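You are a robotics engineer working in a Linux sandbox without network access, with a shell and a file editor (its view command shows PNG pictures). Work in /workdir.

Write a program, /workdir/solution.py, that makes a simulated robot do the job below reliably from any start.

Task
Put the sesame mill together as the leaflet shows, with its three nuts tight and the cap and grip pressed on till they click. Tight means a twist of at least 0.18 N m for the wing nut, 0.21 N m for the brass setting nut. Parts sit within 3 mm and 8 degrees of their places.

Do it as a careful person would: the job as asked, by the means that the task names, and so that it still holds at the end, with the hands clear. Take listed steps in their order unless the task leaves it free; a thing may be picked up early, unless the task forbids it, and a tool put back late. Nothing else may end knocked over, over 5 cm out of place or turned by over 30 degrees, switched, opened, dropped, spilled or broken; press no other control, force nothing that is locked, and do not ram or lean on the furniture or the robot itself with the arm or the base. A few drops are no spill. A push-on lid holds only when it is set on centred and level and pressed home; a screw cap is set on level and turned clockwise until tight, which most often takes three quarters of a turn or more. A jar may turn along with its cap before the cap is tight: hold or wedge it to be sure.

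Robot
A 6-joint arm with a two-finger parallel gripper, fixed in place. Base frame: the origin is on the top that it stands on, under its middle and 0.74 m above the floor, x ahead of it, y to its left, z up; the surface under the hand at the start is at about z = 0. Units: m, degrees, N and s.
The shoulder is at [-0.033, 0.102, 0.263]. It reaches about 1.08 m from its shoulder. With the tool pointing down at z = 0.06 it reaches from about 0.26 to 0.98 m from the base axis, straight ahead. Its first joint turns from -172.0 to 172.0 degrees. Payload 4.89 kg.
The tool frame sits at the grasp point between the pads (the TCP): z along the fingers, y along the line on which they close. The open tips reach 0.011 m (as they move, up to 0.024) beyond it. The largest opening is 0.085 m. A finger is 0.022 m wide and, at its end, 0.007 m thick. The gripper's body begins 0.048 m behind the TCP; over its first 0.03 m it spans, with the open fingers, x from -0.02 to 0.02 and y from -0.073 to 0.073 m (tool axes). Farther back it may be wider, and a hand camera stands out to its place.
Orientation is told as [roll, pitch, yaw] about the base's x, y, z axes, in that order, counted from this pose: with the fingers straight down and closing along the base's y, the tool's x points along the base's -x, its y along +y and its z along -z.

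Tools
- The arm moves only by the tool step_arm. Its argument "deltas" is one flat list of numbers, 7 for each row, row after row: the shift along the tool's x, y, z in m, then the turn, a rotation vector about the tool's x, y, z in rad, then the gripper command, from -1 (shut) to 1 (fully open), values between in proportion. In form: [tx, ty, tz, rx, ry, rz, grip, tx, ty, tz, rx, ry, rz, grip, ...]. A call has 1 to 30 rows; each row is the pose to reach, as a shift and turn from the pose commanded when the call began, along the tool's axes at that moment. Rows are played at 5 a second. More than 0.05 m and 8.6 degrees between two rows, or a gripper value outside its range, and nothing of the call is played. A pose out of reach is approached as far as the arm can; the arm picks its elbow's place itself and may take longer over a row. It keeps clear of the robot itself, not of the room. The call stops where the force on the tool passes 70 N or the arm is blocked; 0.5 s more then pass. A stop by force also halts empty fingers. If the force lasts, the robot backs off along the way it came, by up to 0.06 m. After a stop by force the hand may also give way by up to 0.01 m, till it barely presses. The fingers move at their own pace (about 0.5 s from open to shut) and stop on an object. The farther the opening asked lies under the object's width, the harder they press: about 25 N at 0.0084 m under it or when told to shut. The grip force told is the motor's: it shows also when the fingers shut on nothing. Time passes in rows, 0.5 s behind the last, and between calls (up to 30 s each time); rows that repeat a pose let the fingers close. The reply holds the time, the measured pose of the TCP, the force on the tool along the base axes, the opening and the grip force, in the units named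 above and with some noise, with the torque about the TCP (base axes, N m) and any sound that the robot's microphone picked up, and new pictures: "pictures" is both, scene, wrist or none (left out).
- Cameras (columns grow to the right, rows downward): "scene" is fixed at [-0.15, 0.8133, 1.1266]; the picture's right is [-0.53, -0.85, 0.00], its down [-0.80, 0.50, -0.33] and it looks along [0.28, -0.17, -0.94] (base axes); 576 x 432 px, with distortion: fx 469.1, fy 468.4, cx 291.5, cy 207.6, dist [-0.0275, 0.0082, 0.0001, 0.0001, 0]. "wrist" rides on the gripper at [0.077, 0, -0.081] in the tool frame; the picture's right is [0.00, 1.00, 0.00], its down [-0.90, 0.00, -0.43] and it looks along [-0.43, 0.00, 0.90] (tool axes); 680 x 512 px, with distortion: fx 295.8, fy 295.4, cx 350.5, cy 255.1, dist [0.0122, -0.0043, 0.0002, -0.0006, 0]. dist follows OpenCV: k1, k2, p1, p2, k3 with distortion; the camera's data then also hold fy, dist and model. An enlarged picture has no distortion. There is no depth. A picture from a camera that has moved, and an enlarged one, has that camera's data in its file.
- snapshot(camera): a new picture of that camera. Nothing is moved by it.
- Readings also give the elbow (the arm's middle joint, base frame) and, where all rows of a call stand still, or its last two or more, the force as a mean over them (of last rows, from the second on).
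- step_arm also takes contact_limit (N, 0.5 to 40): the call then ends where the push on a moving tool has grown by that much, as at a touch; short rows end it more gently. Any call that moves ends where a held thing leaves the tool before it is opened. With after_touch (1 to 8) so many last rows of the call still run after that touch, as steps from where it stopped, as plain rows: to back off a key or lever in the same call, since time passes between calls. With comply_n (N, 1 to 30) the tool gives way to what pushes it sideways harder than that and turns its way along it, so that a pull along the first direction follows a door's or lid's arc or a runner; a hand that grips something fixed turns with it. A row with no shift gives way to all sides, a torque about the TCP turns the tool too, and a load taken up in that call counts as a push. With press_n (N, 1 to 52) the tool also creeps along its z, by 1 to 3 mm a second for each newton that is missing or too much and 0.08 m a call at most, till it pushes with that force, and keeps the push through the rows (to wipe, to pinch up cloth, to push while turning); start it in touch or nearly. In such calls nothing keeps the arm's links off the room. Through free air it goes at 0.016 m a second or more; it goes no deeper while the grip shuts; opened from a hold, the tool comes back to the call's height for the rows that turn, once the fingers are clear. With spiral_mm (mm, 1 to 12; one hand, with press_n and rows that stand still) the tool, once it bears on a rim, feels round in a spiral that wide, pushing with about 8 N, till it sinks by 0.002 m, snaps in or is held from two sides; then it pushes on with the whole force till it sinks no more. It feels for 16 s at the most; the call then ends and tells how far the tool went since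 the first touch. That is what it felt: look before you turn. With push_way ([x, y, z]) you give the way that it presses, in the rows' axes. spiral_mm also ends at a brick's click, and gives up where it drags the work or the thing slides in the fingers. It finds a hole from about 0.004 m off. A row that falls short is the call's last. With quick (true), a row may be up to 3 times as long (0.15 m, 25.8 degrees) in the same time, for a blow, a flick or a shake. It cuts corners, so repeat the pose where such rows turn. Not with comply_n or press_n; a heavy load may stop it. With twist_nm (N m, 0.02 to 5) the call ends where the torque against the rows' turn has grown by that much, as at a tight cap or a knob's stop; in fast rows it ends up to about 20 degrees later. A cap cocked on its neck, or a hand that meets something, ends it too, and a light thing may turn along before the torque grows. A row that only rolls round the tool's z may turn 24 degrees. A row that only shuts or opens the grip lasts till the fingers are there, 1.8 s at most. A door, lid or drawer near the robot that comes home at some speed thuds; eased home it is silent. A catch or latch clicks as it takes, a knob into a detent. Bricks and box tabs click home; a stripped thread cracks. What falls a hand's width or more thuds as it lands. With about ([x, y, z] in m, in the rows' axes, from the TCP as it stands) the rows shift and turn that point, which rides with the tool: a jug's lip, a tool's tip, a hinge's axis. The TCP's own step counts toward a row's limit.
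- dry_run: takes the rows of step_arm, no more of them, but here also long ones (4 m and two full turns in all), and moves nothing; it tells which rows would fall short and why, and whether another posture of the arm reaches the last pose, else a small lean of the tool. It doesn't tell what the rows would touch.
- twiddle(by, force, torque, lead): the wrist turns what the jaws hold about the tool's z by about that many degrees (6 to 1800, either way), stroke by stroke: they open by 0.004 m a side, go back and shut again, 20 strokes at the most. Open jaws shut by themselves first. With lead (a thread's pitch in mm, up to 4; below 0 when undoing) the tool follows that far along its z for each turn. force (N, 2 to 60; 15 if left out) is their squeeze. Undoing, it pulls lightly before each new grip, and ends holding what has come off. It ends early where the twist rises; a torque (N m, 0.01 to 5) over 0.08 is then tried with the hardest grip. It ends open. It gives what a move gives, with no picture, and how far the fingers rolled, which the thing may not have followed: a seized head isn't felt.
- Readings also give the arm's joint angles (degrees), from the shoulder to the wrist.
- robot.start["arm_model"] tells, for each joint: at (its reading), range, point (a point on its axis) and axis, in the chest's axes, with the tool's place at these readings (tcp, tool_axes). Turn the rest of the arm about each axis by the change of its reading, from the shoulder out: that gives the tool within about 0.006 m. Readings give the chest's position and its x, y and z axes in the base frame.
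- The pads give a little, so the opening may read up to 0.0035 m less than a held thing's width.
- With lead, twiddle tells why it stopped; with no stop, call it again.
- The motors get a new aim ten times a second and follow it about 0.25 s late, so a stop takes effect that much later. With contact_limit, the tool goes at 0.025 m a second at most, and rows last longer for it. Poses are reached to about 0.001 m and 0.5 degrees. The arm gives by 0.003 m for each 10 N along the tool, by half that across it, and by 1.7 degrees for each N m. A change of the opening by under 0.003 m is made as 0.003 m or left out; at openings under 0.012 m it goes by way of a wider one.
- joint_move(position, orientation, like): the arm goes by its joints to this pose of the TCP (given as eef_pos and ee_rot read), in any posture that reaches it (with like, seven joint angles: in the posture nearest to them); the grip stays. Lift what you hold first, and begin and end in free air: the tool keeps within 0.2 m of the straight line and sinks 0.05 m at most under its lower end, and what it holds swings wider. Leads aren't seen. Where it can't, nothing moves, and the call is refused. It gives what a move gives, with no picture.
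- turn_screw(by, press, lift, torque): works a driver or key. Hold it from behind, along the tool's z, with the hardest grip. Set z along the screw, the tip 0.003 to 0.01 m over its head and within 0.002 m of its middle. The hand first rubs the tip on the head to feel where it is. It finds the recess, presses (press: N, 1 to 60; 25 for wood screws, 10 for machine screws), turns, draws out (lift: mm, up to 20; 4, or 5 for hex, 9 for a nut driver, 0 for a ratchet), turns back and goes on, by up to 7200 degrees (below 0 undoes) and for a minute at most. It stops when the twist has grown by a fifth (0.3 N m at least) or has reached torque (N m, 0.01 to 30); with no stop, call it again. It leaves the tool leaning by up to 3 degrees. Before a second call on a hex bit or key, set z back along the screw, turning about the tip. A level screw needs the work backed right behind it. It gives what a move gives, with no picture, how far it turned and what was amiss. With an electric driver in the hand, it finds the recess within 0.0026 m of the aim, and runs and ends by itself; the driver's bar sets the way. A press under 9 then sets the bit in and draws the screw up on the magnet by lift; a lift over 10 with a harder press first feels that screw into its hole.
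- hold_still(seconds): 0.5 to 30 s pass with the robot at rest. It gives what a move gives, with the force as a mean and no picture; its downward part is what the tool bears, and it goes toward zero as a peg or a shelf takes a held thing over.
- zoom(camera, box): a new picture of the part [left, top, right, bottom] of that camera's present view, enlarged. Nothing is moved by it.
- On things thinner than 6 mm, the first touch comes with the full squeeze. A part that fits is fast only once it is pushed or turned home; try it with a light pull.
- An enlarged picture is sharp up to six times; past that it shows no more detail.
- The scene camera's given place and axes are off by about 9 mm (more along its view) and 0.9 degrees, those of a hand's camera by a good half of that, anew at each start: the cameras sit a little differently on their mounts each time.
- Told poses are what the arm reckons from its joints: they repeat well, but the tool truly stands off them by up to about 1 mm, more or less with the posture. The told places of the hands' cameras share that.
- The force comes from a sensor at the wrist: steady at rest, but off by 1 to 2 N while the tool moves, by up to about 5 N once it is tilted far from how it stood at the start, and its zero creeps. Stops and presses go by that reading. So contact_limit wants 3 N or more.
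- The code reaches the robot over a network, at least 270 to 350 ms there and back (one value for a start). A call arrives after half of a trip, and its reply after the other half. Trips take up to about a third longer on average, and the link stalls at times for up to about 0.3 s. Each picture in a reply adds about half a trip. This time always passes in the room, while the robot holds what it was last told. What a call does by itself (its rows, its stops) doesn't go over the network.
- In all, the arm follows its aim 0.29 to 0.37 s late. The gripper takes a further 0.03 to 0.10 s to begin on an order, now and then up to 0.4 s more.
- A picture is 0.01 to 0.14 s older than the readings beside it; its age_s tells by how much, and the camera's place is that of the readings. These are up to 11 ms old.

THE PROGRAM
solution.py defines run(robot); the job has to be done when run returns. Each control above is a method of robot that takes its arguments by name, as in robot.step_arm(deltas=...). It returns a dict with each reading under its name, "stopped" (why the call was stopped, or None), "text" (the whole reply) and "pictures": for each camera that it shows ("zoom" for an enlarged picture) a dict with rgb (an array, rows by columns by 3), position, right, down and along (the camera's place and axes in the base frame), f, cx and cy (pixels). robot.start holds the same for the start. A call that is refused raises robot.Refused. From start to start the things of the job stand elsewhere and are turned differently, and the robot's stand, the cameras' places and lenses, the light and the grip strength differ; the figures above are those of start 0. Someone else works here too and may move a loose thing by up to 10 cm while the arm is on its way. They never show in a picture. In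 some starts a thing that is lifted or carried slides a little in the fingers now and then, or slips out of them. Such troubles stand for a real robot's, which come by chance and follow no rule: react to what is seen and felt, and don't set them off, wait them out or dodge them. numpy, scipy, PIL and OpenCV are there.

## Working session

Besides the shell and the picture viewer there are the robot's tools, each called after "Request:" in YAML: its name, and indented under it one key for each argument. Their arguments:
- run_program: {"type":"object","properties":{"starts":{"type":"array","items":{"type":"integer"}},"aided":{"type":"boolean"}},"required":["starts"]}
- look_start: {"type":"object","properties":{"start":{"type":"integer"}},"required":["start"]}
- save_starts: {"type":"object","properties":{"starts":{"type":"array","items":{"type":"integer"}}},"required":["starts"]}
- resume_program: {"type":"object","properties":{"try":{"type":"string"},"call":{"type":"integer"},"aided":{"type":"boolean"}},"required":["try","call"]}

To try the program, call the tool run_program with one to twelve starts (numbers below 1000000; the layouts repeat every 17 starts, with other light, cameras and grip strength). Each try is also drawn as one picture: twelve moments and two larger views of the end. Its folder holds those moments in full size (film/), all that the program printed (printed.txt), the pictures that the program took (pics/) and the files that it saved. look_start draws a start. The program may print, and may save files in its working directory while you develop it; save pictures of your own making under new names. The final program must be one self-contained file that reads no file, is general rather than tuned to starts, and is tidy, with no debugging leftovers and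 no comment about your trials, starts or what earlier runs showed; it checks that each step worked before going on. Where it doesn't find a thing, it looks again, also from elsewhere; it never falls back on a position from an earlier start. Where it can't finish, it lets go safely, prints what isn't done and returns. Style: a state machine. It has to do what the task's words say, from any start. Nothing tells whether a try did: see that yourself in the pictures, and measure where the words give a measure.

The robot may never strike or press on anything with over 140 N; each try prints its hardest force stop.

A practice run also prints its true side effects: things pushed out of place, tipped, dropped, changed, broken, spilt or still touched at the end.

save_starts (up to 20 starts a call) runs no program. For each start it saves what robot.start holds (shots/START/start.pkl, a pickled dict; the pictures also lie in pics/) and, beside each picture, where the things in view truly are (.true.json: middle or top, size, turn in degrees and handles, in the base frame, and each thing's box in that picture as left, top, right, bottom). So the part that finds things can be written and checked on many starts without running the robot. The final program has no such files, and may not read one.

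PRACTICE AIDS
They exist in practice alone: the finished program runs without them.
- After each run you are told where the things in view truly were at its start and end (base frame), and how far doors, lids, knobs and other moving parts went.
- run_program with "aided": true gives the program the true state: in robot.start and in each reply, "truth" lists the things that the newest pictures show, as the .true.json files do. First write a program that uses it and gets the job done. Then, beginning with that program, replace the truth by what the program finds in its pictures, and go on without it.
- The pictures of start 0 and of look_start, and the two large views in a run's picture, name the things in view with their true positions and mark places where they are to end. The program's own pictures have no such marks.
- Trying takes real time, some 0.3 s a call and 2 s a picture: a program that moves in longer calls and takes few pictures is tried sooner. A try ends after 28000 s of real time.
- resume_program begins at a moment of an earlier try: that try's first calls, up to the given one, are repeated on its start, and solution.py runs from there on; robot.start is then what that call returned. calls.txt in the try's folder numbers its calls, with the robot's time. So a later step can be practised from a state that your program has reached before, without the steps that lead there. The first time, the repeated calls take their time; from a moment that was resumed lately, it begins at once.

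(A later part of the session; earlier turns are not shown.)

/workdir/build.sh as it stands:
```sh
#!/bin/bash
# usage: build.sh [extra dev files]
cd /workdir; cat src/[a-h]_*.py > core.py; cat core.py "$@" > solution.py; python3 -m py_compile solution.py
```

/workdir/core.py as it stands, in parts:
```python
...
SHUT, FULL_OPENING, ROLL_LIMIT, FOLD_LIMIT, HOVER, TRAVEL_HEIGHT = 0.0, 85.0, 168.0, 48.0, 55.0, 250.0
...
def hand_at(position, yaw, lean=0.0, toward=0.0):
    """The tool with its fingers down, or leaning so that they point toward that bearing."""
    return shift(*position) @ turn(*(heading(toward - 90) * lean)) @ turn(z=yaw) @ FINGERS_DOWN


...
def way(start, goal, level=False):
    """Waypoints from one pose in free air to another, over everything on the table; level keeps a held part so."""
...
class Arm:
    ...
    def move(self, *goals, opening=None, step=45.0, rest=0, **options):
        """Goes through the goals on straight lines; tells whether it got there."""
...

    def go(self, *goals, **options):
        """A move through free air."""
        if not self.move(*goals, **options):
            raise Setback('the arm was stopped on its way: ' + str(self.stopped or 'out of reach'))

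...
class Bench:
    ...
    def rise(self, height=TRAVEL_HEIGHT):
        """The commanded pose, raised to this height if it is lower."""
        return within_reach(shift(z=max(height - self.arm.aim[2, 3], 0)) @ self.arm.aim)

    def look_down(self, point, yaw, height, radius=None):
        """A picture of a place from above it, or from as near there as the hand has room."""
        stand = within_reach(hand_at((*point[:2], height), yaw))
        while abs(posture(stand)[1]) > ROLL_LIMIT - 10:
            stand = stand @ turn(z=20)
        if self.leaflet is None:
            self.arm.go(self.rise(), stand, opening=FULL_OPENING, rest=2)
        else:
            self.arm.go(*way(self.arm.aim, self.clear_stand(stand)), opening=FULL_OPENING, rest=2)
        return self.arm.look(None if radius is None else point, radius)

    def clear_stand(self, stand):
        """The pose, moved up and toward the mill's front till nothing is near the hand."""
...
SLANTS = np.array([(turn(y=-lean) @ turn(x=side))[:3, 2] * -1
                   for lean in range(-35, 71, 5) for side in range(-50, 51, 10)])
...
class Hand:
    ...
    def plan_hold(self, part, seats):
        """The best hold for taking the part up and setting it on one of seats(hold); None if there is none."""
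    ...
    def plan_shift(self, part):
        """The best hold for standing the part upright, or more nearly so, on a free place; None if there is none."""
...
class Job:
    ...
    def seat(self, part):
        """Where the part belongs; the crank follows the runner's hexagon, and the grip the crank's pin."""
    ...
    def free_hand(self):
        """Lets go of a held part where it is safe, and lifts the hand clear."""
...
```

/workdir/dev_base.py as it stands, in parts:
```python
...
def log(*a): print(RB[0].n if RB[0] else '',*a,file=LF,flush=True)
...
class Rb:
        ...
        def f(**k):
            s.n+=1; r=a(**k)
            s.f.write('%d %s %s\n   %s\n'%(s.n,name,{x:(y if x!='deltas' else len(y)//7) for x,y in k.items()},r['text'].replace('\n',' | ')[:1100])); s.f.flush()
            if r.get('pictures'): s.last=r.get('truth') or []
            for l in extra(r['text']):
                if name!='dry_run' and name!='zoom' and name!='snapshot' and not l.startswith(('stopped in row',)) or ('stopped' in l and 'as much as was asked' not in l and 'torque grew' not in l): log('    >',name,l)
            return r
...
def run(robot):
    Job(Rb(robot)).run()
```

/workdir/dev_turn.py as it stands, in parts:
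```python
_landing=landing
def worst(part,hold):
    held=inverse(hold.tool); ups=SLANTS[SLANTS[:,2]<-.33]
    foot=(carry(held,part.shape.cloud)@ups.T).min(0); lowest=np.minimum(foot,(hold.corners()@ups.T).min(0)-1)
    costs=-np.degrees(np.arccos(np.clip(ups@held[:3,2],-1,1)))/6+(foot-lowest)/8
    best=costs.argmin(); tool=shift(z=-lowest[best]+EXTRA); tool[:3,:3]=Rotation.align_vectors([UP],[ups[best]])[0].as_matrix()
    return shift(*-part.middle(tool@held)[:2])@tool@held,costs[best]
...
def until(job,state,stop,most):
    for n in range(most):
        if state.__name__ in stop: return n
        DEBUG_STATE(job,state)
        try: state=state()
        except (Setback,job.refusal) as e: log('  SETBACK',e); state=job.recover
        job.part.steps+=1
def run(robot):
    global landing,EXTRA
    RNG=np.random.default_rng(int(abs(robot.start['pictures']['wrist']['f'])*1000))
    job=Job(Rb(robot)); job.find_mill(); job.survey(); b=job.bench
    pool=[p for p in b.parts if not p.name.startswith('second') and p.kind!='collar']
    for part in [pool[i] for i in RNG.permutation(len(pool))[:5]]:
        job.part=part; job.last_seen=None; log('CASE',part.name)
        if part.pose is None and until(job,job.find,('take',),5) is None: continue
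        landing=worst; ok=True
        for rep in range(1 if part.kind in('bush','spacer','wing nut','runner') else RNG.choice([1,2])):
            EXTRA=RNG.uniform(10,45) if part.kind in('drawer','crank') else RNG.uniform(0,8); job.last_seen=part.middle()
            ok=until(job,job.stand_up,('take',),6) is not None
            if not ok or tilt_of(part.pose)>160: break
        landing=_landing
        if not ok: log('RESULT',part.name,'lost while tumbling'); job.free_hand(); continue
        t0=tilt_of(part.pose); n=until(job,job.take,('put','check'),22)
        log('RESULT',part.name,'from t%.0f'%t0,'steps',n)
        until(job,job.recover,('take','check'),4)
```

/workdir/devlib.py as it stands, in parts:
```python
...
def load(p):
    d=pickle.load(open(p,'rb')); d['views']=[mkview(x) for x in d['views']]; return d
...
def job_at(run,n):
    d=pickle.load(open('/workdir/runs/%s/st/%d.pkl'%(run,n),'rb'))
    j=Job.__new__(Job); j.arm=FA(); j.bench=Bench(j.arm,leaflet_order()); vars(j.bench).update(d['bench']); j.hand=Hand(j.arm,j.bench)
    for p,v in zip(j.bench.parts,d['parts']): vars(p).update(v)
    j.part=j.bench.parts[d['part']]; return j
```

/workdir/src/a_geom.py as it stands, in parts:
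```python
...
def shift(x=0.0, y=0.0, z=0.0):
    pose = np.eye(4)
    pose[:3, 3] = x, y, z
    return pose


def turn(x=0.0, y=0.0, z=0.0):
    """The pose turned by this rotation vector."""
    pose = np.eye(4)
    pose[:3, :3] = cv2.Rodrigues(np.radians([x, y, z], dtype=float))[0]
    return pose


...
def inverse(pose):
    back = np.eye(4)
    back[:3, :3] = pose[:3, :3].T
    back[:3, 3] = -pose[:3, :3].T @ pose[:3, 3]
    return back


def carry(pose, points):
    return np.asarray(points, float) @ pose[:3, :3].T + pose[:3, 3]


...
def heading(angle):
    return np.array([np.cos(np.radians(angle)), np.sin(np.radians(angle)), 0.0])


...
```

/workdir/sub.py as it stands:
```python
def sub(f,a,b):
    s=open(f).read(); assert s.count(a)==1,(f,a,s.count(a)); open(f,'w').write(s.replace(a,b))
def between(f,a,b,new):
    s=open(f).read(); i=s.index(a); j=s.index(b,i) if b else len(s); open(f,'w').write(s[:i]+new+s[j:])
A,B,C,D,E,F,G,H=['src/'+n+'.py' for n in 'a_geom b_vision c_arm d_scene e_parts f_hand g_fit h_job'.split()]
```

View /workdir/tmp/a.png

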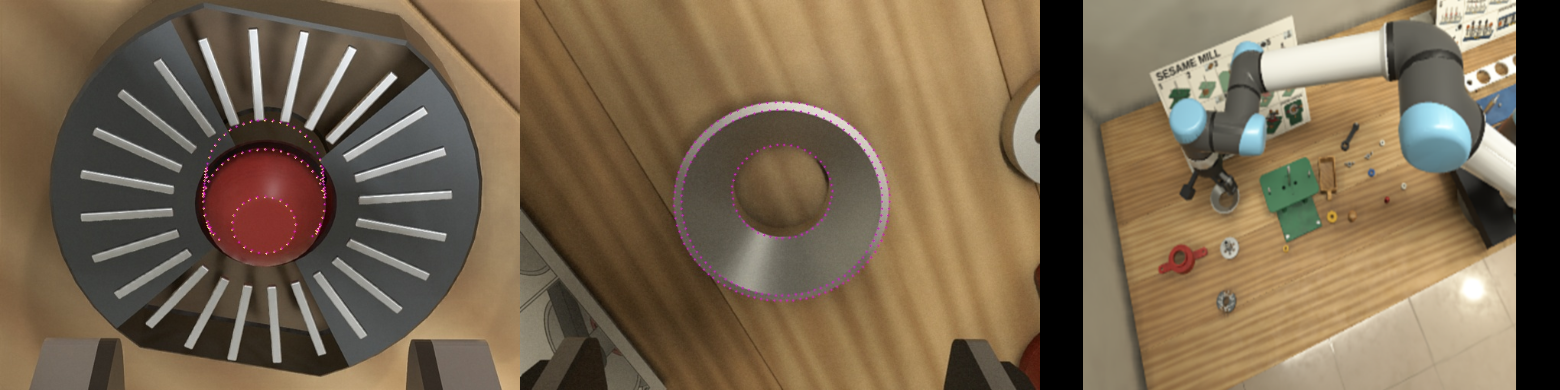

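```bash
cd /workdir && python3 - <<'E'
from sub import *
sub(C,'''    def go(self, *goals, **options):
        """A move through free air."""
        if not self.move(*goals, **options):
''','''    def go(self, *goals, roughly=False, **options):
        """A move through free air; roughly lets it end where the arm's reach does."""
        if not self.move(*goals, **options) and (self.stopped or not roughly):
''')
sub(D,'''        if self.leaflet is None:
            self.arm.go(self.rise(), stand, opening=FULL_OPENING, rest=2)
        else:
            self.arm.go(*way(self.arm.aim, self.clear_stand(stand)), opening=FULL_OPENING, rest=2)
''','''        goals = [self.rise(), stand] if self.leaflet is None else way(self.arm.aim, self.clear_stand(stand))
        self.arm.go(*goals, roughly=True, opening=FULL_OPENING, rest=2)
''')
E
./build.sh dev_base.py; ls -d runs/02[0-5]_* | tr '\n' ' '; ls runs/027_start8/st | head -3; cat > t23.py <<'E'
"""offline: plan every part in order on each layout, as laid out and with the part moved"""
from devlib import *
import glob,sys,time
class Fake(Arm):
    def __init__(s): s.aim=hand_at((250,450,250),0); s.opening=85.; s.robot=s
    def dry_run(s,deltas): return {'text':''}
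def one(run):
    n=sorted(int(f.split('/')[-1][:-4]) for f in glob.glob(run+'/st/*.pkl'))
    n=next(k for k in n if pickle.load(open('%s/st/%d.pkl'%(run,k),'rb'))['state'] not in('find_mill','survey'))
    j=job_at(run[5:],n); j.arm=j.bench.arm=j.hand.arm=Fake(); b=j.bench; out=[]; rng=np.random.default_rng(1); tries=bad=0
    for p in b.parts:
        j.part=p
        if p.pose is None: out.append(p.kind+':unseen')
        else:
            home=p.pose; h=j.hand.plan_hold(p,j.drop_offs)
            if h is None: out.append(p.kind+(':SHIFT' if j.hand.plan_shift(p) else ':NONE'))
            elif h.cost>5: out.append('%s:c%.0f'%(p.kind,h.cost))
            cloud=b.cloud(but=p)
            for k in range(int(sys.argv[1])):
                p.pose=shift(*(heading(rng.uniform(0,360))*rng.uniform(40,100)))@home@turn(z=rng.uniform(-30,30))
                if cdist(carry(p.pose,p.shape.cloud)[:,:2],cloud[:,:2]).min()<12: continue
                tries+=1
                if j.hand.plan_hold(p,j.drop_offs) is None:
                    out.append('moved %s%s:%s'%(p.kind,np.round(p.pose[:2,3]),'shift' if j.hand.plan_shift(p) else 'NONE'))
        p.pose=j.seat(p); p.mounted=True
    return run[5:]+' %d '%tries+' '.join(out)
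runs={}
for r in sorted(glob.glob('runs/02[3-7]_*')):
    if len(glob.glob(r+'/st/*.pkl'))>3: runs[int(r.split('start')[1])%17]=r
from multiprocessing import Pool
for r in Pool(2).imap(one,[runs[k] for k in sorted(runs)]): print(r,flush=True)
E
export OMP_NUM_THREADS=1; time python3 t23.py 6
```

```text
runs/020_start4 runs/021_start4 runs/022_start4 runs/023_start2 runs/024_start10 runs/024_start11 runs/024_start15 runs/024_start8 runs/025_start0 runs/025_start1 runs/025_start11 runs/025_start12 runs/025_start13 runs/025_start14 runs/025_start3 runs/025_start4 runs/025_start5 runs/025_start6 runs/025_start7 runs/025_start9 1054.pkl
1058.pkl
1059.pkl
027_start0 76 moved housing[479. 938.]:NONE moved housing[ 402. 1012.]:NONE moved housing[431. 980.]:NONE
027_start1 71 moved housing[ 296. 1028.]:NONE moved housing[326. 996.]:shift
027_start2 64 drawer:c6 moved disc[ 138. 1005.]:shift moved housing[ 291. 1013.]:NONE moved housing[321. 980.]:shift moved spacer[118. 149.]:shift
027_start3 64 drawer:c6 moved housing[390. 981.]:NONE moved housing[420. 948.]:shift
027_start4 65 moved housing[ 222. 1041.]:NONE moved housing[ 251. 1009.]:shift spacer:c6
025_start5 62 moved housing[ 282. 1023.]:shift grip:c6
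027_start6 69 drawer:c6
Still running in the background as job /tmp/bash_jobs.1000/be6b43e9cf5c (pid 7236).
```

```bash
cd /workdir; cat /tmp/bash_jobs.1000/be6b43e9cf5c/stdout | tail -18; cat /tmp/bash_jobs.1000/be6b43e9cf5c/stderr; ls /tmp/bash_jobs.1000/be6b43e9cf5c; ps aux | grep t23 | head -4
```

```text
runs/020_start4 runs/021_start4 runs/022_start4 runs/023_start2 runs/024_start10 runs/024_start11 runs/024_start15 runs/024_start8 runs/025_start0 runs/025_start1 runs/025_start11 runs/025_start12 runs/025_start13 runs/025_start14 runs/025_start3 runs/025_start4 runs/025_start5 runs/025_start6 runs/025_start7 runs/025_start9 1054.pkl
1058.pkl
1059.pkl
027_start0 76 moved housing[479. 938.]:NONE moved housing[ 402. 1012.]:NONE moved housing[431. 980.]:NONE
027_start1 71 moved housing[ 296. 1028.]:NONE moved housing[326. 996.]:shift
027_start2 64 drawer:c6 moved disc[ 138. 1005.]:shift moved housing[ 291. 1013.]:NONE moved housing[321. 980.]:shift moved spacer[118. 149.]:shift
027_start3 64 drawer:c6 moved housing[390. 981.]:NONE moved housing[420. 948.]:shift
027_start4 65 moved housing[ 222. 1041.]:NONE moved housing[ 251. 1009.]:shift spacer:c6
025_start5 62 moved housing[ 282. 1023.]:shift grip:c6
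027_start6 69 drawer:c6
027_start7 69 moved housing[418. 953.]:shift moved housing[ 341. 1027.]:NONE moved housing[371. 995.]:NONE
027_start8 64 
025_start9 69 moved housing[ 281. 1043.]:NONE moved housing[ 311. 1010.]:shift
027_start10 69 moved housing[ 362. 1017.]:NONE moved housing[391. 984.]:NONE moved spacer[134. 149.]:shift
027_start11 67 drawer:c6 nut:c9
027_start12 77 moved disc[ 130. 1000.]:shift moved spacer[143. 135.]:shift moved wing nut[236. 483.]:shift
pid
stderr
stdout
waiter
agent     7388  0.0  0.0   4320  2672 ?        S    03:57   0:00 grep t23
```

```bash
cd /workdir && kill -- -$(cat /tmp/bash_jobs.1000/be6b43e9cf5c/pid) 2>/dev/null; tail -3 /tmp/bash_jobs.1000/be6b43e9cf5c/stdout; python3 - <<'E'
from sub import *
f='dev_turn.py'
sub(f,"def worst(part,hold):\n    held=inverse(hold.tool); ups=SLANTS[SLANTS[:,2]<-.33]","def worst(part,hold,most=71):\n    held=inverse(hold.tool); ups=SLANTS[SLANTS[:,2]<-np.cos(np.radians(most))]")
sub(f,"int(abs(robot.start['pictures']['wrist']['f'])*1000)","int(robot.start['pictures']['wrist']['rgb'].sum())")
sub(f,"    for part in [pool[i] for i in RNG.permutation(len(pool))[:5]]:","    w=np.array([{'drawer':.6,'bush':.4,'cap':.6,'spacer':.4}.get(p.kind,1) for p in pool])\n    for part in [pool[i] for i in RNG.choice(len(pool),4,replace=False,p=w/w.sum())]:")
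sub(f,"log('RESULT',part.name,'lost while tumbling'); job.free_hand(); continue","log('RESULT',part.name,'lost while tumbling'); until(job,job.recover,('find','check'),1); continue")
sub(f,"        until(job,job.recover,('take','check'),4)","        until(job,job.recover,('take','check'),3)")
E
./build.sh dev_base.py dev_turn.py; echo ok
```

```text
027_start10 69 moved housing[ 362. 1017.]:NONE moved housing[391. 984.]:NONE moved spacer[134. 149.]:shift
027_start11 67 drawer:c6 nut:c9
027_start12 77 moved disc[ 130. 1000.]:shift moved spacer[143. 135.]:shift moved wing nut[236. 483.]:shift
ok
```

Request:
run_program:
  starts: [17,18,19,20,21,23,24,25,26,27,28,29]
  aided: true

```text
start 17: the program ran to its end; ended at 1191 s after 416 calls; force stops 0; side effects: none; picture: runs/029_start17/film.png
truly, at the start (base frame, m): meal drawer middle [0.305, 0.436, 0.017], turned -73.0 degrees; short brass bush middle [0.075, 0.712, 0.007], turned -86.0 degrees; lower grinding disc middle [0.083, 0.899, 0.006], turned -66.0 degrees; mill runner middle [0.085, 0.807, 0.033], turned -94.0 degrees; mill housing middle [0.401, 0.924, 0.022], turned -124.0 degrees; white spacer middle [0.167, 0.294, 0.006], turned -98.0 degrees; steel hopper middle [0.23, 0.732, 0.016], turned -82.0 degrees; mill crank middle [0.362, 0.322, 0.012], turned -82.0 degrees; blue collar middle [0.102, 0.384, 0.004], turned -114.0 degrees; wing nut middle [0.089, 0.445, 0.01], turned -86.0 degrees; wing nut middle [0.297, 0.28, 0.01], turned -89.0 degrees; crank grip middle [0.011, 0.449, 0.018], turned -109.0 degrees; brass setting nut middle [0.137, 0.476, 0.007], turned -53.0 degrees; axle cap middle [0.214, 0.323, 0.008], turned -98.0 degrees
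truly, at the end (base frame, m): meal drawer middle [0.042, 0.321, 0.06], turned -90.0 degrees; short brass bush middle [0.075, 0.712, 0.007], turned -86.0 degrees; lower grinding disc middle [0.083, 0.899, 0.006], turned -66.0 degrees; mill runner middle [0.05, 0.8, 0.033], turned -150.0 degrees; mill housing middle [0.401, 0.924, 0.022], turned -124.0 degrees; white spacer middle [0.167, 0.294, 0.006], turned -98.0 degrees; white spacer middle [0.258, 0.212, 0.006], turned -68.0 degrees; steel hopper middle [0.23, 0.732, 0.016], turned -82.0 degrees; mill crank middle [0.362, 0.322, 0.012], turned -82.0 degrees; blue collar middle [0.102, 0.384, 0.004], turned -114.0 degrees; wing nut middle [0.089, 0.445, 0.01], turned -86.0 degrees; wing nut middle [0.297, 0.28, 0.01], turned -89.0 degrees; crank grip middle [0.05, 0.53, 0.018], turned -167.0 degrees; brass setting nut middle [0.261, 0.41, 0.007], turned -74.0 degrees; axle cap middle [0.214, 0.323, 0.008], turned -98.0 degrees; thumb nut middle [0.223, 0.126, 0.009], turned 180.0 degrees

start 18: the program ran to its end; ended at 1311 s after 438 calls; force stops 0; side effects: none; picture: runs/029_start18/film.png
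truly, at the start (base frame, m): meal drawer middle [0.164, 0.486, 0.017], turned -81.0 degrees; short brass bush middle [0.156, 0.704, 0.007], turned -51.0 degrees; lower grinding disc middle [0.073, 0.898, 0.006], turned -54.0 degrees; mill runner middle [0.071, 0.813, 0.033], turned -96.0 degrees; mill housing middle [0.294, 0.941, 0.022], turned -118.0 degrees; white spacer middle [0.097, 0.294, 0.006], turned -129.0 degrees; white spacer middle [0.409, 0.313, 0.006], turned -76.0 degrees; steel hopper middle [0.254, 0.773, 0.016], turned -76.0 degrees; mill crank middle [0.316, 0.311, 0.012], turned -99.0 degrees; blue collar middle [0.218, 0.35, 0.004], turned -63.0 degrees; wing nut middle [0.299, 0.412, 0.01], turned -93.0 degrees; wing nut middle [0.254, 0.405, 0.01], turned -103.0 degrees; crank grip middle [0.096, 0.387, 0.018], turned -112.0 degrees; brass setting nut middle [0.053, 0.574, 0.007], turned -104.0 degrees; axle cap middle [0.078, 0.34, 0.008], turned -117.0 degrees; forming tube middle [0.303, 0.052, 0.017], turned -90.0 degrees
truly, at the end (base frame, m): meal drawer middle [0.17, 0.44, 0.017], turned -90.0 degrees; short brass bush middle [0.156, 0.704, 0.007], turned -51.0 degrees; lower grinding disc middle [0.073, 0.898, 0.006], turned -54.0 degrees; mill runner middle [0.071, 0.813, 0.033], turned -96.0 degrees; mill housing middle [0.294, 0.941, 0.022], turned -118.0 degrees; white spacer middle [0.05, 0.68, 0.006], turned 119.0 degrees; white spacer middle [0.409, 0.313, 0.006], turned -76.0 degrees; steel hopper middle [0.254, 0.773, 0.016], turned -76.0 degrees; mill crank middle [0.291, 0.32, 0.012], turned -89.0 degrees; blue collar middle [0.212, 0.341, 0.004], turned -61.0 degrees; wing nut middle [0.316, 0.425, 0.007],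 turned -107.0 degrees; wing nut middle [0.258, 0.408, 0.01], turned -90.0 degrees; crank grip middle [0.051, 0.41, 0.018], turned 118.0 degrees; brass setting nut middle [0.053, 0.574, 0.007], turned -104.0 degrees; axle cap middle [0.078, 0.34, 0.008], turned -117.0 degrees; thumb nut middle [0.223, 0.126, 0.009], turned -180.0 degrees

start 19: the program ran to its end; ended at 1142 s after 391 calls; force stops 0; side effects: none; picture: runs/029_start19/film.png
truly, at the start (base frame, m): meal drawer middle [0.218, 0.453, 0.017], turned -87.0 degrees; short brass bush middle [0.142, 0.675, 0.007], turned -103.0 degrees; lower grinding disc middle [0.085, 0.933, 0.006], turned -67.0 degrees; mill runner middle [0.152, 0.808, 0.033], turned -60.0 degrees; mill housing middle [0.289, 0.926, 0.022], turned -71.0 degrees; white spacer middle [0.194, 0.196, 0.006], turned -107.0 degrees; white spacer middle [0.325, 0.238, 0.006], turned -88.0 degrees; steel hopper middle [0.277, 0.756, 0.016], turned -90.0 degrees; mill crank middle [0.297, 0.331, 0.012], turned -74.0 degrees; blue collar middle [0.072, 0.358, 0.004], turned -103.0 degrees; wing nut middle [0.191, 0.369, 0.01], turned -111.0 degrees; wing nut middle [0.096, 0.408, 0.01], turned -69.0 degrees; crank grip middle [0.145, 0.375, 0.018], turned -77.0 degrees; brass setting nut middle [0.088, 0.484, 0.007], turned -102.0 degrees; axle cap middle [0.229, 0.33, 0.008], turned -99.0 degrees
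truly, at the end (base frame, m): meal drawer middle [0.218, 0.453, 0.017], turned -87.0 degrees; short brass bush middle [0.142, 0.675, 0.007], turned -103.0 degrees; lower grinding disc middle [0.045, 0.535, 0.025], turned -11.0 degrees; mill runner middle [0.152, 0.808, 0.033], turned -60.0 degrees; mill housing middle [0.289, 0.926, 0.022], turned -71.0 degrees; white spacer middle [0.194, 0.196, 0.006], turned -107.0 degrees; white spacer middle [0.325, 0.238, 0.006], turned -88.0 degrees; steel hopper middle [0.051, 0.74, 0.016], turned 142.0 degrees; mill crank middle [0.297, 0.331, 0.012], turned -74.0 degrees; blue collar middle [0.072, 0.358, 0.004], turned -103.0 degrees; wing nut middle [0.191, 0.369, 0.01], turned -111.0 degrees; wing nut middle [0.096, 0.408, 0.01], turned -69.0 degrees; crank grip middle [0.05, 0.59, 0.018], turned 106.0 degrees; brass setting nut middle [0.088, 0.484, 0.007], turned -102.0 degrees; axle cap middle [0.26, 0.77, 0.008], turned -138.0 degrees; mill leaflet middle [0.451, 0.613, 0.133], turned -93.0 degrees

start 20: the program ran to its end; ended at 1765 s after 584 calls; force stops 0; side effects: none; picture: runs/029_start20/film.png
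truly, at the start (base frame, m): meal drawer middle [0.188, 0.466, 0.017], turned -106.0 degrees; short brass bush middle [0.112, 0.704, 0.007], turned -117.0 degrees; lower grinding disc middle [0.034, 0.795, 0.006], turned -130.0 degrees; mill runner middle [0.169, 0.829, 0.033], turned -82.0 degrees; mill housing middle [0.387, 0.894, 0.022], turned -94.0 degrees; white spacer middle [0.211, 0.236, 0.006], turned -81.0 degrees; white spacer middle [0.27, 0.218, 0.006], turned -78.0 degrees; steel hopper middle [0.277, 0.721, 0.016], turned -79.0 degrees; mill crank middle [0.383, 0.384, 0.012], turned -58.0 degrees; blue collar middle [0.215, 0.317, 0.004], turned -66.0 degrees; wing nut middle [0.328, 0.473, 0.01], turned -120.0 degrees; wing nut middle [0.307, 0.401, 0.01], turned -122.0 degrees; crank grip middle [0.05, 0.52, 0.018], turned -96.0 degrees; brass setting nut middle [0.1, 0.572, 0.007], turned -98.0 degrees; axle cap middle [0.264, 0.359, 0.008], turned -121.0 degrees
truly, at the end (base frame, m): meal drawer middle [0.188, 0.466, 0.017], turned -106.0 degrees; short brass bush middle [0.05, 0.68, 0.007], turned -28.0 degrees; lower grinding disc middle [0.031, 0.797, 0.006], turned -129.0 degrees; mill runner middle [0.169, 0.829, 0.033], turned -82.0 degrees; white spacer middle [0.211, 0.236, 0.006], turned -81.0 degrees; white spacer middle [0.27, 0.218, 0.006], turned -78.0 degrees; steel hopper middle [0.26, 0.77, 0.016], turned 7.0 degrees; mill crank middle [0.383, 0.384, 0.012], turned -58.0 degrees; blue collar middle [0.215, 0.317, 0.004], turned -66.0 degrees; wing nut middle [0.111, 0.35, 0.01], turned -1.0 degrees; wing nut middle [0.307, 0.401, 0.01], turned -122.0 degrees; crank grip middle [0.05, 0.52, 0.018], turned -96.0 degrees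; brass setting nut middle [0.1, 0.572, 0.007], turned -98.0 degrees; axle cap middle [0.264, 0.359, 0.008], turned -121.0 degrees; mill leaflet middle [0.546, 0.542, 0.133], turned -87.0 degrees

start 21: the program ran to its end; ended at 935 s after 317 calls; force stops 0; side effects: none; picture: runs/029_start21/film.png
truly, at the start (base frame, m): meal drawer middle [0.322, 0.489, 0.017], turned -108.0 degrees; short brass bush middle [0.067, 0.678, 0.007], turned -90.0 degrees; lower grinding disc middle [0.101, 0.906, 0.006], turned -76.0 degrees; mill runner middle [0.138, 0.795, 0.033], turned -73.0 degrees; mill housing middle [0.219, 0.954, 0.022], turned -71.0 degrees; white spacer middle [0.079, 0.22, 0.006], turned -56.0 degrees; steel hopper middle [0.277, 0.722, 0.016], turned -88.0 degrees; mill crank middle [0.386, 0.37, 0.012], turned -93.0 degrees; blue collar middle [0.272, 0.319, 0.004], turned -128.0 degrees; wing nut middle [0.331, 0.397, 0.01], turned -118.0 degrees; wing nut middle [0.318, 0.335, 0.01], turned -89.0 degrees; crank grip middle [0.212, 0.425, 0.018], turned -98.0 degrees; brass setting nut middle [0.071, 0.58, 0.007], turned -77.0 degrees; axle cap middle [0.256, 0.384, 0.008], turned -77.0 degrees
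truly, at the end (base frame, m): meal drawer middle [0.141, 0.469, 0.017], turned -90.0 degrees; short brass bush middle [0.067, 0.678, 0.007], turned -90.0 degrees; lower grinding disc middle [0.101, 0.906, 0.006], turned -76.0 degrees; mill runner middle [0.138, 0.795, 0.033], turned -73.0 degrees; mill housing middle [0.141, 0.319, 0.022], turned 89.0 degrees; white spacer middle [0.079, 0.22, 0.006], turned -56.0 degrees; white spacer middle [0.394, 0.284, 0.006], turned -96.0 degrees; steel hopper middle [0.29, 0.83, 0.016], turned 166.0 degrees; mill crank middle [0.044, 0.474, 0.012], turned -48.0 degrees; blue collar middle [0.272, 0.319, 0.004], turned -128.0 degrees; wing nut middle [0.331, 0.397, 0.01], turned -118.0 degrees; wing nut middle [0.318, 0.335, 0.01], turned -89.0 degrees; crank grip middle [0.212, 0.425, 0.018], turned -98.0 degrees; brass setting nut middle [0.071, 0.58, 0.007], turned -77.0 degrees; axle cap middle [0.256, 0.384, 0.008], turned -77.0 degrees; thumb nut middle [0.143, 0.126, 0.009], turned 180.0 degrees

start 23: the program ran to its end; ended at 1385 s after 470 calls; force stops 0; side effects: none; picture: runs/029_start23/film.png
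truly, at the start (base frame, m): meal drawer middle [0.208, 0.484, 0.017], turned -77.0 degrees; short brass bush middle [0.253, 0.755, 0.007], turned -89.0 degrees; lower grinding disc middle [0.111, 0.894, 0.006], turned -81.0 degrees; mill runner middle [0.081, 0.77, 0.033], turned -68.0 degrees; mill housing middle [0.272, 0.919, 0.022], turned -100.0 degrees; white spacer middle [0.343, 0.261, 0.006], turned -60.0 degrees; white spacer middle [0.232, 0.325, 0.006], turned -67.0 degrees; steel hopper middle [0.368, 0.686, 0.016], turned -102.0 degrees; mill crank middle [0.386, 0.419, 0.012], turned -124.0 degrees; blue collar middle [0.061, 0.351, 0.004], turned -61.0 degrees; wing nut middle [0.3, 0.381, 0.01], turned -77.0 degrees; wing nut middle [0.104, 0.296, 0.01], turned -90.0 degrees; crank grip middle [0.112, 0.394, 0.018], turned -110.0 degrees; brass setting nut middle [0.104, 0.51, 0.007], turned -112.0 degrees; axle cap middle [0.21, 0.275, 0.008], turned -118.0 degrees
truly, at the end (base frame, m): meal drawer middle [0.208, 0.484, 0.017], turned -77.0 degrees; short brass bush middle [0.253, 0.755, 0.007], turned -89.0 degrees; lower grinding disc middle [0.082, 0.424, 0.006], turned 61.0 degrees; mill runner middle [0.081, 0.77, 0.033], turned -68.0 degrees; mill housing middle [0.051, 0.65, 0.022], turned 87.0 degrees; white spacer middle [0.343, 0.261, 0.006], turned -60.0 degrees; white spacer middle [0.232, 0.325, 0.006], turned -67.0 degrees; steel hopper middle [0.204, 0.829, 0.016], turned -34.0 degrees; mill crank middle [0.386, 0.419, 0.012], turned -124.0 degrees; blue collar middle [0.061, 0.351, 0.004], turned -61.0 degrees; wing nut middle [0.3, 0.381, 0.01], turned -77.0 degrees; wing nut middle [0.104, 0.296, 0.01], turned -90.0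 degrees; crank grip middle [0.112, 0.394, 0.018], turned -110.0 degrees; brass setting nut middle [0.104, 0.51, 0.007], turned -112.0 degrees; axle cap middle [0.048, 0.437, 0.009], turned 1.0 degrees; thumb nut middle [0.143, 0.126, 0.009], turned 180.0 degrees

start 24: the program ran to its end; ended at 1037 s after 365 calls; force stops 0; side effects: none; picture: runs/029_start24/film.png
truly, at the start (base frame, m): meal drawer middle [0.253, 0.439, 0.017], turned -85.0 degrees; short brass bush middle [0.111, 0.643, 0.007], turned -86.0 degrees; lower grinding disc middle [0.186, 0.91, 0.006], turned -94.0 degrees; mill runner middle [0.102, 0.817, 0.033], turned -76.0 degrees; mill housing middle [0.338, 0.942, 0.022], turned -66.0 degrees; white spacer middle [0.125, 0.372, 0.006], turned -52.0 degrees; white spacer middle [0.374, 0.37, 0.006], turned -94.0 degrees; steel hopper middle [0.262, 0.767, 0.016], turned -87.0 degrees; mill crank middle [0.353, 0.456, 0.012], turned -97.0 degrees; blue collar middle [0.25, 0.292, 0.004], turned -79.0 degrees; wing nut middle [0.234, 0.353, 0.01], turned -109.0 degrees; wing nut middle [0.074, 0.353, 0.01], turned -60.0 degrees; crank grip middle [0.085, 0.419, 0.018], turned -72.0 degrees; brass setting nut middle [0.147, 0.484, 0.007], turned -115.0 degrees; axle cap middle [0.039, 0.411, 0.008], turned -74.0 degrees
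truly, at the end (base frame, m): meal drawer middle [0.253, 0.439, 0.017], turned -85.0 degrees; short brass bush middle [0.111, 0.643, 0.007], turned -86.0 degrees; lower grinding disc middle [0.05, 0.709, 0.006], turned -90.0 degrees; mill runner middle [0.102, 0.817, 0.033], turned -76.0 degrees; mill housing middle [0.338, 0.942, 0.022], turned -66.0 degrees; white spacer middle [0.125, 0.372, 0.006], turned -52.0 degrees; steel hopper middle [0.29, 0.8, 0.016], turned -116.0 degrees; blue collar middle [0.25, 0.292, 0.004], turned -79.0 degrees; wing nut middle [0.05, 0.53, 0.01], turned -1.0 degrees; wing nut middle [0.058, 0.312, 0.007], turned -137.0 degrees; crank grip middle [0.085, 0.419, 0.018], turned -72.0 degrees; brass setting nut middle [-0.064, 0.762, 0.007], turned 162.0 degrees; axle cap middle [0.039, 0.411, 0.008], turned -74.0 degrees

start 25: the program ran to its end; ended at 1004 s after 368 calls; force stops 0; side effects: none; picture: runs/029_start25/film.png
truly, at the start (base frame, m): meal drawer middle [0.57, 0.114, 0.017], turned -120.0 degrees; short brass bush middle [0.6, 0.432, 0.007], turned -151.0 degrees; lower grinding disc middle [0.714, 0.589, 0.006], turned -149.0 degrees; mill runner middle [0.619, 0.51, 0.033], turned -148.0 degrees; mill housing middle [0.859, 0.486, 0.022], turned -108.0 degrees; white spacer middle [0.373, 0.022, 0.006], turned -102.0 degrees; white spacer middle [0.407, -0.055, 0.006], turned -97.0 degrees; steel hopper middle [0.688, 0.33, 0.016], turned -121.0 degrees; mill crank middle [0.449, 0.012, 0.012], turned -118.0 degrees; blue collar middle [0.342, 0.057, 0.004], turned -129.0 degrees; wing nut middle [0.449, 0.159, 0.01], turned -152.0 degrees; wing nut middle [0.431, 0.097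, 0.01], turned -166.0 degrees; crank grip middle [0.338, 0.241, 0.018], turned -121.0 degrees; brass setting nut middle [0.489, 0.24, 0.007], turned -167.0 degrees; axle cap middle [0.381, 0.076, 0.008], turned -121.0 degrees; mill leaflet middle [0.742, -0.017, 0.133], turned -143.0 degrees
truly, at the end (base frame, m): meal drawer middle [0.57, 0.114, 0.017], turned -120.0 degrees; short brass bush middle [0.515, 0.446, 0.007], turned 46.0 degrees; lower grinding disc middle [0.714, 0.589, 0.006], turned -149.0 degrees; mill runner middle [0.619, 0.51, 0.033], turned -148.0 degrees; mill housing middle [0.859, 0.486, 0.022], turned -108.0 degrees; white spacer middle [0.407, -0.055, 0.006], turned -97.0 degrees; steel hopper middle [0.262, 0.198, 0.016], turned -116.0 degrees; mill crank middle [0.449, 0.012, 0.012], turned -118.0 degrees; blue collar middle [0.342, 0.057, 0.004], turned -129.0 degrees; wing nut middle [0.432, 0.191, 0.01], turned -46.0 degrees; wing nut middle [0.303, 0.127, 0.007], turned -126.0 degrees; crank grip middle [0.338, 0.241, 0.018], turned -121.0 degrees; brass setting nut middle [0.389, 0.319, 0.007], turned -57.0 degrees; axle cap middle [0.381, 0.076, 0.008], turned -121.0 degrees

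start 26: the program ran to its end; ended at 872 s after 339 calls; force stops 0; side effects: none; picture: runs/029_start26/film.png
truly, at the start (base frame, m): meal drawer middle [0.297, 0.447, 0.017], turned -94.0 degrees; short brass bush middle [0.051, 0.668, 0.007], turned -129.0 degrees; lower grinding disc middle [0.168, 0.794, 0.006], turned -101.0 degrees; mill runner middle [0.058, 0.801, 0.033], turned -93.0 degrees; mill housing middle [0.28, 0.955, 0.022], turned -77.0 degrees; white spacer middle [0.247, 0.288, 0.006], turned -111.0 degrees; white spacer middle [0.228, 0.225, 0.006], turned -68.0 degrees; steel hopper middle [0.278, 0.765, 0.016], turned -82.0 degrees; mill crank middle [0.304, 0.352, 0.012], turned -76.0 degrees; blue collar middle [0.238, 0.349, 0.004], turned -61.0 degrees; wing nut middle [0.093, 0.479, 0.01], turned -100.0 degrees; wing nut middle [0.096, 0.424, 0.01], turned -78.0 degrees; crank grip middle [0.137, 0.511, 0.018], turned -108.0 degrees; brass setting nut middle [0.081, 0.576, 0.007], turned -88.0 degrees; axle cap middle [0.203, 0.4, 0.008], turned -113.0 degrees
truly, at the end (base frame, m): meal drawer middle [0.297, 0.447, 0.017], turned -94.0 degrees; short brass bush middle [0.05, 0.68, 0.007], turned 165.0 degrees; lower grinding disc middle [0.051, 0.32, 0.006], turned -90.0 degrees; mill runner middle [0.058, 0.801, 0.033], turned -93.0 degrees; mill housing middle [0.28, 0.955, 0.022], turned -77.0 degrees; white spacer middle [0.247, 0.288, 0.006], turned -111.0 degrees; white spacer middle [0.228, 0.225, 0.006], turned -68.0 degrees; steel hopper middle [0.278, 0.765, 0.016], turned -82.0 degrees; mill crank middle [0.141, 0.35, 0.012], turned -90.0 degrees; blue collar middle [0.238, 0.349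, 0.004], turned -61.0 degrees; wing nut middle [0.093, 0.479, 0.01], turned -100.0 degrees; wing nut middle [0.084, 0.423, 0.01], turned 174.0 degrees; crank grip middle [0.151, 0.84, 0.019], turned 73.0 degrees; brass setting nut middle [0.081, 0.576, 0.007], turned -88.0 degrees; axle cap middle [0.203, 0.4, 0.008], turned -113.0 degrees

start 27: the program ran to its end; ended at 1209 s after 384 calls; force stops 0; side effects: none; picture: runs/029_start27/film.png
truly, at the start (base frame, m): meal drawer middle [0.26, 0.48, 0.017], turned -126.0 degrees; short brass bush middle [0.187, 0.674, 0.007], turned -58.0 degrees; lower grinding disc middle [0.154, 0.909, 0.006], turned -71.0 degrees; mill runner middle [0.057, 0.783, 0.033], turned -79.0 degrees; mill housing middle [0.359, 0.93, 0.022], turned -98.0 degrees; white spacer middle [0.147, 0.228, 0.006], turned -113.0 degrees; white spacer middle [0.362, 0.236, 0.006], turned -128.0 degrees; steel hopper middle [0.364, 0.649, 0.016], turned -59.0 degrees; mill crank middle [0.352, 0.311, 0.012], turned -91.0 degrees; blue collar middle [0.168, 0.386, 0.004], turned -55.0 degrees; wing nut middle [0.302, 0.344, 0.01], turned -116.0 degrees; wing nut middle [0.186, 0.307, 0.01], turned -83.0 degrees; crank grip middle [0.102, 0.355, 0.018], turned -85.0 degrees; brass setting nut middle [0.153, 0.511, 0.007], turned -69.0 degrees; axle cap middle [0.033, 0.422, 0.008], turned -82.0 degrees
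truly, at the end (base frame, m): meal drawer middle [0.29, 0.44, 0.017], turned -90.0 degrees; short brass bush middle [0.187, 0.674, 0.007], turned -58.0 degrees; lower grinding disc middle [0.142, 0.841, 0.025], turned -85.0 degrees; mill runner middle [0.051, 0.771, 0.033], turned 150.0 degrees; mill housing middle [0.359, 0.93, 0.022], turned -98.0 degrees; white spacer middle [0.147, 0.228, 0.006], turned -113.0 degrees; white spacer middle [0.362, 0.236, 0.006], turned -128.0 degrees; steel hopper middle [0.364, 0.649, 0.016], turned -59.0 degrees; mill crank middle [0.23, 0.8, 0.012], turned -89.0 degrees; blue collar middle [0.168, 0.386, 0.004], turned -55.0 degrees; wing nut middle [0.302, 0.344, 0.01], turned -116.0 degrees; wing nut middle [0.186, 0.307, 0.01], turned -83.0 degrees; crank grip middle [0.102, 0.355, 0.018], turned -85.0 degrees; brass setting nut middle [0.153, 0.511, 0.007], turned -69.0 degrees; axle cap middle [0.033, 0.422, 0.008], turned -82.0 degrees; mill leaflet middle [0.55, 0.641, 0.133], turned -88.0 degrees

start 28: the program ran to its end; ended at 1171 s after 390 calls; force stops 0; side effects: none; picture: runs/029_start28/film.png
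truly, at the start (base frame, m): meal drawer middle [0.26, 0.453, 0.017], turned -94.0 degrees; short brass bush middle [0.174, 0.787, 0.007], turned -81.0 degrees; lower grinding disc middle [0.064, 0.907, 0.006], turned -117.0 degrees; mill runner middle [0.061, 0.798, 0.033], turned -111.0 degrees; mill housing middle [0.188, 0.922, 0.022], turned -97.0 degrees; white spacer middle [0.207, 0.308, 0.006], turned -80.0 degrees; white spacer middle [0.405, 0.277, 0.006], turned -64.0 degrees; steel hopper middle [0.28, 0.736, 0.016], turned -123.0 degrees; mill crank middle [0.358, 0.44, 0.012], turned -96.0 degrees; blue collar middle [0.016, 0.372, 0.004], turned -105.0 degrees; wing nut middle [0.255, 0.337, 0.01], turned -120.0 degrees; wing nut middle [0.297, 0.375, 0.01], turned -100.0 degrees; crank grip middle [0.184, 0.387, 0.018], turned -105.0 degrees; brass setting nut middle [0.175, 0.524, 0.007], turned -107.0 degrees; axle cap middle [0.102, 0.384, 0.008], turned -60.0 degrees
truly, at the end (base frame, m): meal drawer middle [0.052, 0.591, 0.017], turned -90.0 degrees; short brass bush middle [0.174, 0.787, 0.007], turned -81.0 degrees; lower grinding disc middle [0.051, 0.47, 0.006], turned 90.0 degrees; mill runner middle [0.061, 0.798, 0.033], turned -111.0 degrees; mill housing middle [0.188, 0.922, 0.022], turned -97.0 degrees; white spacer middle [0.14, 0.32, 0.006], turned 76.0 degrees; white spacer middle [0.405, 0.277, 0.006], turned -64.0 degrees; steel hopper middle [0.012, 0.71, 0.016], turned -28.0 degrees; mill crank middle [0.358, 0.44, 0.012], turned -96.0 degrees; blue collar middle [0.016, 0.372, 0.004], turned -105.0 degrees; wing nut middle [0.255, 0.337, 0.01], turned -120.0 degrees; wing nut middle [0.297, 0.375, 0.01], turned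 -100.0 degrees; crank grip middle [0.184, 0.387, 0.018], turned -105.0 degrees; brass setting nut middle [0.175, 0.524, 0.007], turned -107.0 degrees; axle cap middle [0.102, 0.384, 0.008], turned -60.0 degrees

start 29: the program ran to its end; ended at 1233 s after 477 calls; force stops 1, the hardest at 132 N; side effects: none; picture: runs/029_start29/film.png
truly, at the start (base frame, m): meal drawer middle [0.329, 0.43, 0.017], turned -103.0 degrees; short brass bush middle [0.139, 0.73, 0.007], turned -87.0 degrees; lower grinding disc middle [0.077, 0.929, 0.006], turned -81.0 degrees; mill runner middle [0.074, 0.731, 0.033], turned -71.0 degrees; mill housing middle [0.216, 0.911, 0.022], turned -109.0 degrees; white spacer middle [0.156, 0.215, 0.006], turned -52.0 degrees; white spacer middle [0.247, 0.21, 0.006], turned -55.0 degrees; steel hopper middle [0.238, 0.721, 0.016], turned -70.0 degrees; mill crank middle [0.348, 0.31, 0.012], turned -83.0 degrees; blue collar middle [0.087, 0.386, 0.004], turned -66.0 degrees; wing nut middle [0.196, 0.45, 0.01], turned -124.0 degrees; wing nut middle [0.103, 0.315, 0.01], turned -90.0 degrees; crank grip middle [0.232, 0.358, 0.018], turned -75.0 degrees; brass setting nut middle [0.108, 0.482, 0.007], turned -113.0 degrees; axle cap middle [0.024, 0.342, 0.008], turned -76.0 degrees; thumb nut middle [0.223, 0.126, 0.009], turned -180.0 degrees
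truly, at the end (base frame, m): meal drawer middle [0.329, 0.43, 0.017], turned -103.0 degrees; short brass bush middle [0.139, 0.73, 0.007], turned -87.0 degrees; lower grinding disc middle [0.077, 0.929, 0.006], turned -81.0 degrees; mill runner middle [0.074, 0.731, 0.033], turned -71.0 degrees; mill housing middle [0.216, 0.911, 0.022], turned -109.0 degrees; white spacer middle [0.156, 0.215, 0.006], turned -52.0 degrees; white spacer middle [0.247, 0.21, 0.006], turned -55.0 degrees; steel hopper middle [0.05, 0.62, 0.016], turned -76.0 degrees; mill crank middle [0.348, 0.31, 0.012], turned -83.0 degrees; blue collar middle [0.087, 0.386, 0.004], turned -66.0 degrees; wing nut middle [0.17, 0.452, 0.007], turned -170.0 degrees; wing nut middle [0.103, 0.315, 0.01], turned -90.0 degrees; crank grip middle [0.23, 0.321, 0.018], turned 122.0 degrees; brass setting nut middle [0.05, 0.5, 0.007], turned 180.0 degrees; axle cap middle [0.024, 0.342, 0.008], turned -76.0 degrees; thumb nut middle [0.143, 0.126, 0.009], turned -180.0 degrees
```

```bash
cd /workdir; for d in runs/029_*; do echo "$d: $(grep RESULT $d/log.txt | cut -d' ' -f3- | tr '\n' ';')"; grep -h "passed its\|blocked\|leant" $d/log.txt | cut -c1-140 | head -3; done
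```

```text
runs/029_start17: runner from t0 steps 1;crank grip from t180 steps 11;drawer from t90 steps 13;brass setting nut from t1 steps 1;
runs/029_start18: crank grip from t83 steps 4;drawer from t0 steps 10;first spacer from t90 steps 4;crank from t90 steps 4;
runs/029_start19: hopper from t0 steps 1;crank grip from t83 steps 4;axle cap from t180 steps 10;lower disc lost while tumbling;
runs/029_start20: housing from t180 steps None;first wing nut from t0 steps 1;brass bush from t90 steps 4;hopper from t0 steps 1;
runs/029_start21: crank from t0 steps 1;housing from t180 steps 7;hopper from t0 steps 1;drawer from t0 steps 1;
runs/029_start23: housing from t180 steps 7;lower disc lost while tumbling;hopper from t0 steps 1;axle cap from t180 steps None;
runs/029_start24: first wing nut from t120 steps 7;brass setting nut from t90 steps 4;hopper from t0 steps 1;lower disc from t0 steps 1;
runs/029_start25: brass setting nut from t180 steps 7;first wing nut from t0 steps 1;brass bush from t90 steps 4;hopper from t0 steps 1;
runs/029_start26: lower disc from t0 steps 1;crank from t0 steps 1;crank grip lost while tumbling;brass bush from t90 steps 4;
runs/029_start27: crank from t0 steps 1;lower disc lost while tumbling;runner from t110 steps 4;drawer from t90 steps 4;
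runs/029_start28: lower disc from t90 steps 4;drawer from t180 steps 7;first spacer from t90 steps 4;hopper from t0 steps 1;
runs/029_start29: brass setting nut from t90 steps 4;crank grip from t83 steps 4;hopper from t0 steps 1;first wing nut from t90 steps None;
376     > step_arm stopped in row 1: the force on the tool passed its limit at 132 N (the readings are from after the stop); the commanded p
```

```bash
cd /workdir && show(){ echo "== $1 $2"; awk "/CASE $2/,/RESULT $2/" runs/029_start$1/log.txt | grep "SHIFT\|examine\|SETBACK\|RESULT\|stopped\|confirm" | sed 's/z\[.*//' | cut -c1-165 | head -$3; }; show 29 "first wing nut" 14; show 20 housing 14; show 23 "axle cap" 14; show 19 "lower disc" 6;  show 23 "lower disc" 6; show 27 "lower disc" 6; show 26 "crank grip" 6
```

```text
== 29 first wing nut
350   SHIFT first wing nut from t0 w34 c2.2 pick-30,0 put70,0 tilt100 fall20
372   examine first wing nut [0.33 0.34] 0.78 | est [166.  360.1   6.9] true [166 360   7] t90 y30.0 
373   SHIFT first wing nut from t90 w32 c9.0 pick-0,0 put65,0 tilt25 fall-0
376     > step_arm stopped in row 1: the force on the tool passed its limit at 132 N (the readings are from after the stop); the commanded pose is now the measured o
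376   SETBACK the first wing nut is not between the pads
390   examine first wing nut [0.3  0.31] 0.73 | est [179.3 318.4   6.9] true [179 318   7] t90 y23.0 
390   SETBACK the fingers have no room round it
405   examine first wing nut [0.31 0.32] 0.77 | est [179.3 318.2   6.9] true [179 318   7] t90 y23.0 
405   SETBACK the fingers have no room round it
420   examine first wing nut [0.32 0.32] 0.79 | est [179.3 318.2   6.9] true [179 318   7] t90 y23.0 
420   SETBACK the fingers have no room round it
434   examine first wing nut [0.32 0.32] 0.77 | est [179.5 318.2   6.9] true [179 318   7] t90 y23.0 
434   SETBACK the fingers have no room round it
449   examine first wing nut [0.32 0.32] 0.78 | est [179.2 318.4   6.9] true [179 318   7] t90 y23.0 
== 20 housing
37   SHIFT housing from t0 w70 c1.6 pick-30,-0 put70,0 tilt100 fall5
59   examine housing [0.33 0.37] 0.51 | est [ 50.6 327.5  22. ] true [ 50 328  22] t180 y-116.0 
84   examine housing [0.37 0.4 ] 0.56 | est [ 50.6 327.7  22. ] true [ 50 328  22] t180 y-116.0 
89   SHIFT housing from t180 w70 c1.4 pick-20,-0 put70,-0 tilt90 fall-0
90   SETBACK it found no way there; nothing moved
104   examine housing [0.39 0.38] 0.59 | est [ 50.6 327.6  22. ] true [ 50 328  22] t180 y-116.0 
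109   SHIFT housing from t180 w70 c1.4 pick-20,-0 put70,-0 tilt90 fall-0
110   SETBACK it found no way there; nothing moved
124   examine housing [0.36 0.4 ] 0.55 | est [ 50.7 327.4  22. ] true [ 50 328  22] t180 y-116.0 
129   SHIFT housing from t180 w70 c1.4 pick-20,-0 put70,-0 tilt90 fall-0
150   examine housing [0.07 0.07] 0.3 | est [ 29.3 311.7  22. ] true [ 30 314  31] t137 y-55.0 
174   examine housing [0.07 0.07] 0.28 | est [ 29.3 311.8  22. ] true [ 30 314  31] t137 y-55.0 
174   SETBACK it is not to be seen
188   examine housing [0.06 0.07] 0.27 | est [ 28.7 312.2  22. ] true [ 30 314  31] t137 y-55.0 
== 23 axle cap
328   SHIFT axle cap from t0 w16 c0.0 pick0,0 put70,0 tilt70 fall12
349   examine axle cap [0.44 0.42] 0.92 | est [186.8 339.1   8. ] true [187 338   8] t180 y-117.0 
350   SHIFT axle cap from t180 w16 c3.8 pick-30,-0 put65,-0 tilt85 fall4
372   examine axle cap [0.32 0.34] 0.79 | est [ 48.4 437.4   8.7] true [ 48 437   9] t139 y1.0 
373   SHIFT axle cap from t139 w16 c3.8 pick-30,0 put65,-0 tilt44 fall3
376   SETBACK the fingers met something beside the axle cap
390   examine axle cap [0.3  0.38] 0.76 | est [ 48.4 437.6   8.7] true [ 48 437   9] t139 y1.0 
391   SHIFT axle cap from t139 w16 c3.8 pick-30,0 put65,0 tilt44 fall3
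395   SETBACK the fingers met something beside the axle cap
409   examine axle cap [0.36 0.38] 0.84 | est [ 48.3 437.4   8.7] true [ 48 437   9] t139 y1.0 
410   SHIFT axle cap from t139 w16 c3.8 pick-30,0 put65,-0 tilt44 fall3
414   SETBACK the fingers met something beside the axle cap
428   examine axle cap [0.34 0.37] 0.81 | est [ 48.6 437.5   8.7] true [ 48 437   9] t139 y1.0 
429   SHIFT axle cap from t139 w16 c3.8 pick-30,0 put65,-0 tilt44 fall3
== 19 lower disc
272   SHIFT lower disc from t0 w56 c4.8 pick-30,-0 put70,0 tilt100 fall5
292   examine lower disc [0.01 0.01] 0.17 | est [ 51.3 700.7  29. ] true [ 45 535  25] t90 y-11.0 
317   examine lower disc [0.02 0.08] 0.31 | est [251.8 524.9  71.8] true [ 45 535  25] t90 y-11.0 
317   SETBACK it is not to be seen
349   examine lower disc [0.18 0.2 ] 0.49 | est [237.9 523.7  27.8] true [ 45 535  25] t90 y-11.0 
349   SETBACK it is not to be seen
== 23 lower disc
134   SHIFT lower disc from t0 w56 c4.8 pick-30,-0 put70,0 tilt100 fall6
157   examine lower disc [0.01 0.01] 0.24 | est [230.2 514.7  59.9] true [ 54 438  25] t90 y60.0 
182   examine lower disc [0.05 0.1 ] 0.42 | est [514.5 734.3  33.2] true [ 54 438  25] t90 y60.0 
182   SETBACK it is not to be seen
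214   examine lower disc [0.08 0.08] 0.36 | est [246.7 518.   79. ] true [ 54 438  25] t90 y60.0 
214   SETBACK it is not to be seen
== 27 lower disc
87   SHIFT lower disc from t0 w56 c4.8 pick-30,0 put70,0 tilt100 fall2
108   examine lower disc [0.04 0.07] 0.37 | est [260.5 676.6  81.4] true [143 835  25] t90 y-86.0 
133   examine lower disc [0.05 0.05] 0.35 | est [319.6 627.   25. ] true [143 835  25] t90 y-86.0 
133   SETBACK it is not to be seen
147   examine lower disc [0.01 0.01] 0.21 | est [252.5 655.4  81.8] true [143 835  25] t90 y-86.0 
171   examine lower disc [0.08 0.09] 0.33 | est [264.5 523.9  79. ] true [143 835  25] t90 y-86.0 
== 26 crank grip
156   SHIFT crank grip from t0 w27 c1.6 pick-30,-0 put70,0 tilt100 fall15
179   examine crank grip [0.16 0.2 ] 0.56 | est [ 53.9 492.2  12.5] true [ 53 493  13] t83 y44.0 
197   SHIFT crank grip from t83 w27 c2.5 pick40,-0 put-35,-0 tilt158 fall6
218   examine crank grip [0. 0.] 0.04 | est [303.1 681.7  17.5] true [151 840  19] t146 y73.0 
225   examine crank grip [0.03 0.05] 0.31 | est [145.7 842.1  15.2] true [151 840  19] t146 y73.0 
232   examine crank grip [0.01 0.02] 0.22 | est [270.8 707.6  15.2] true [151 840  19] t146 y73.0 
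```

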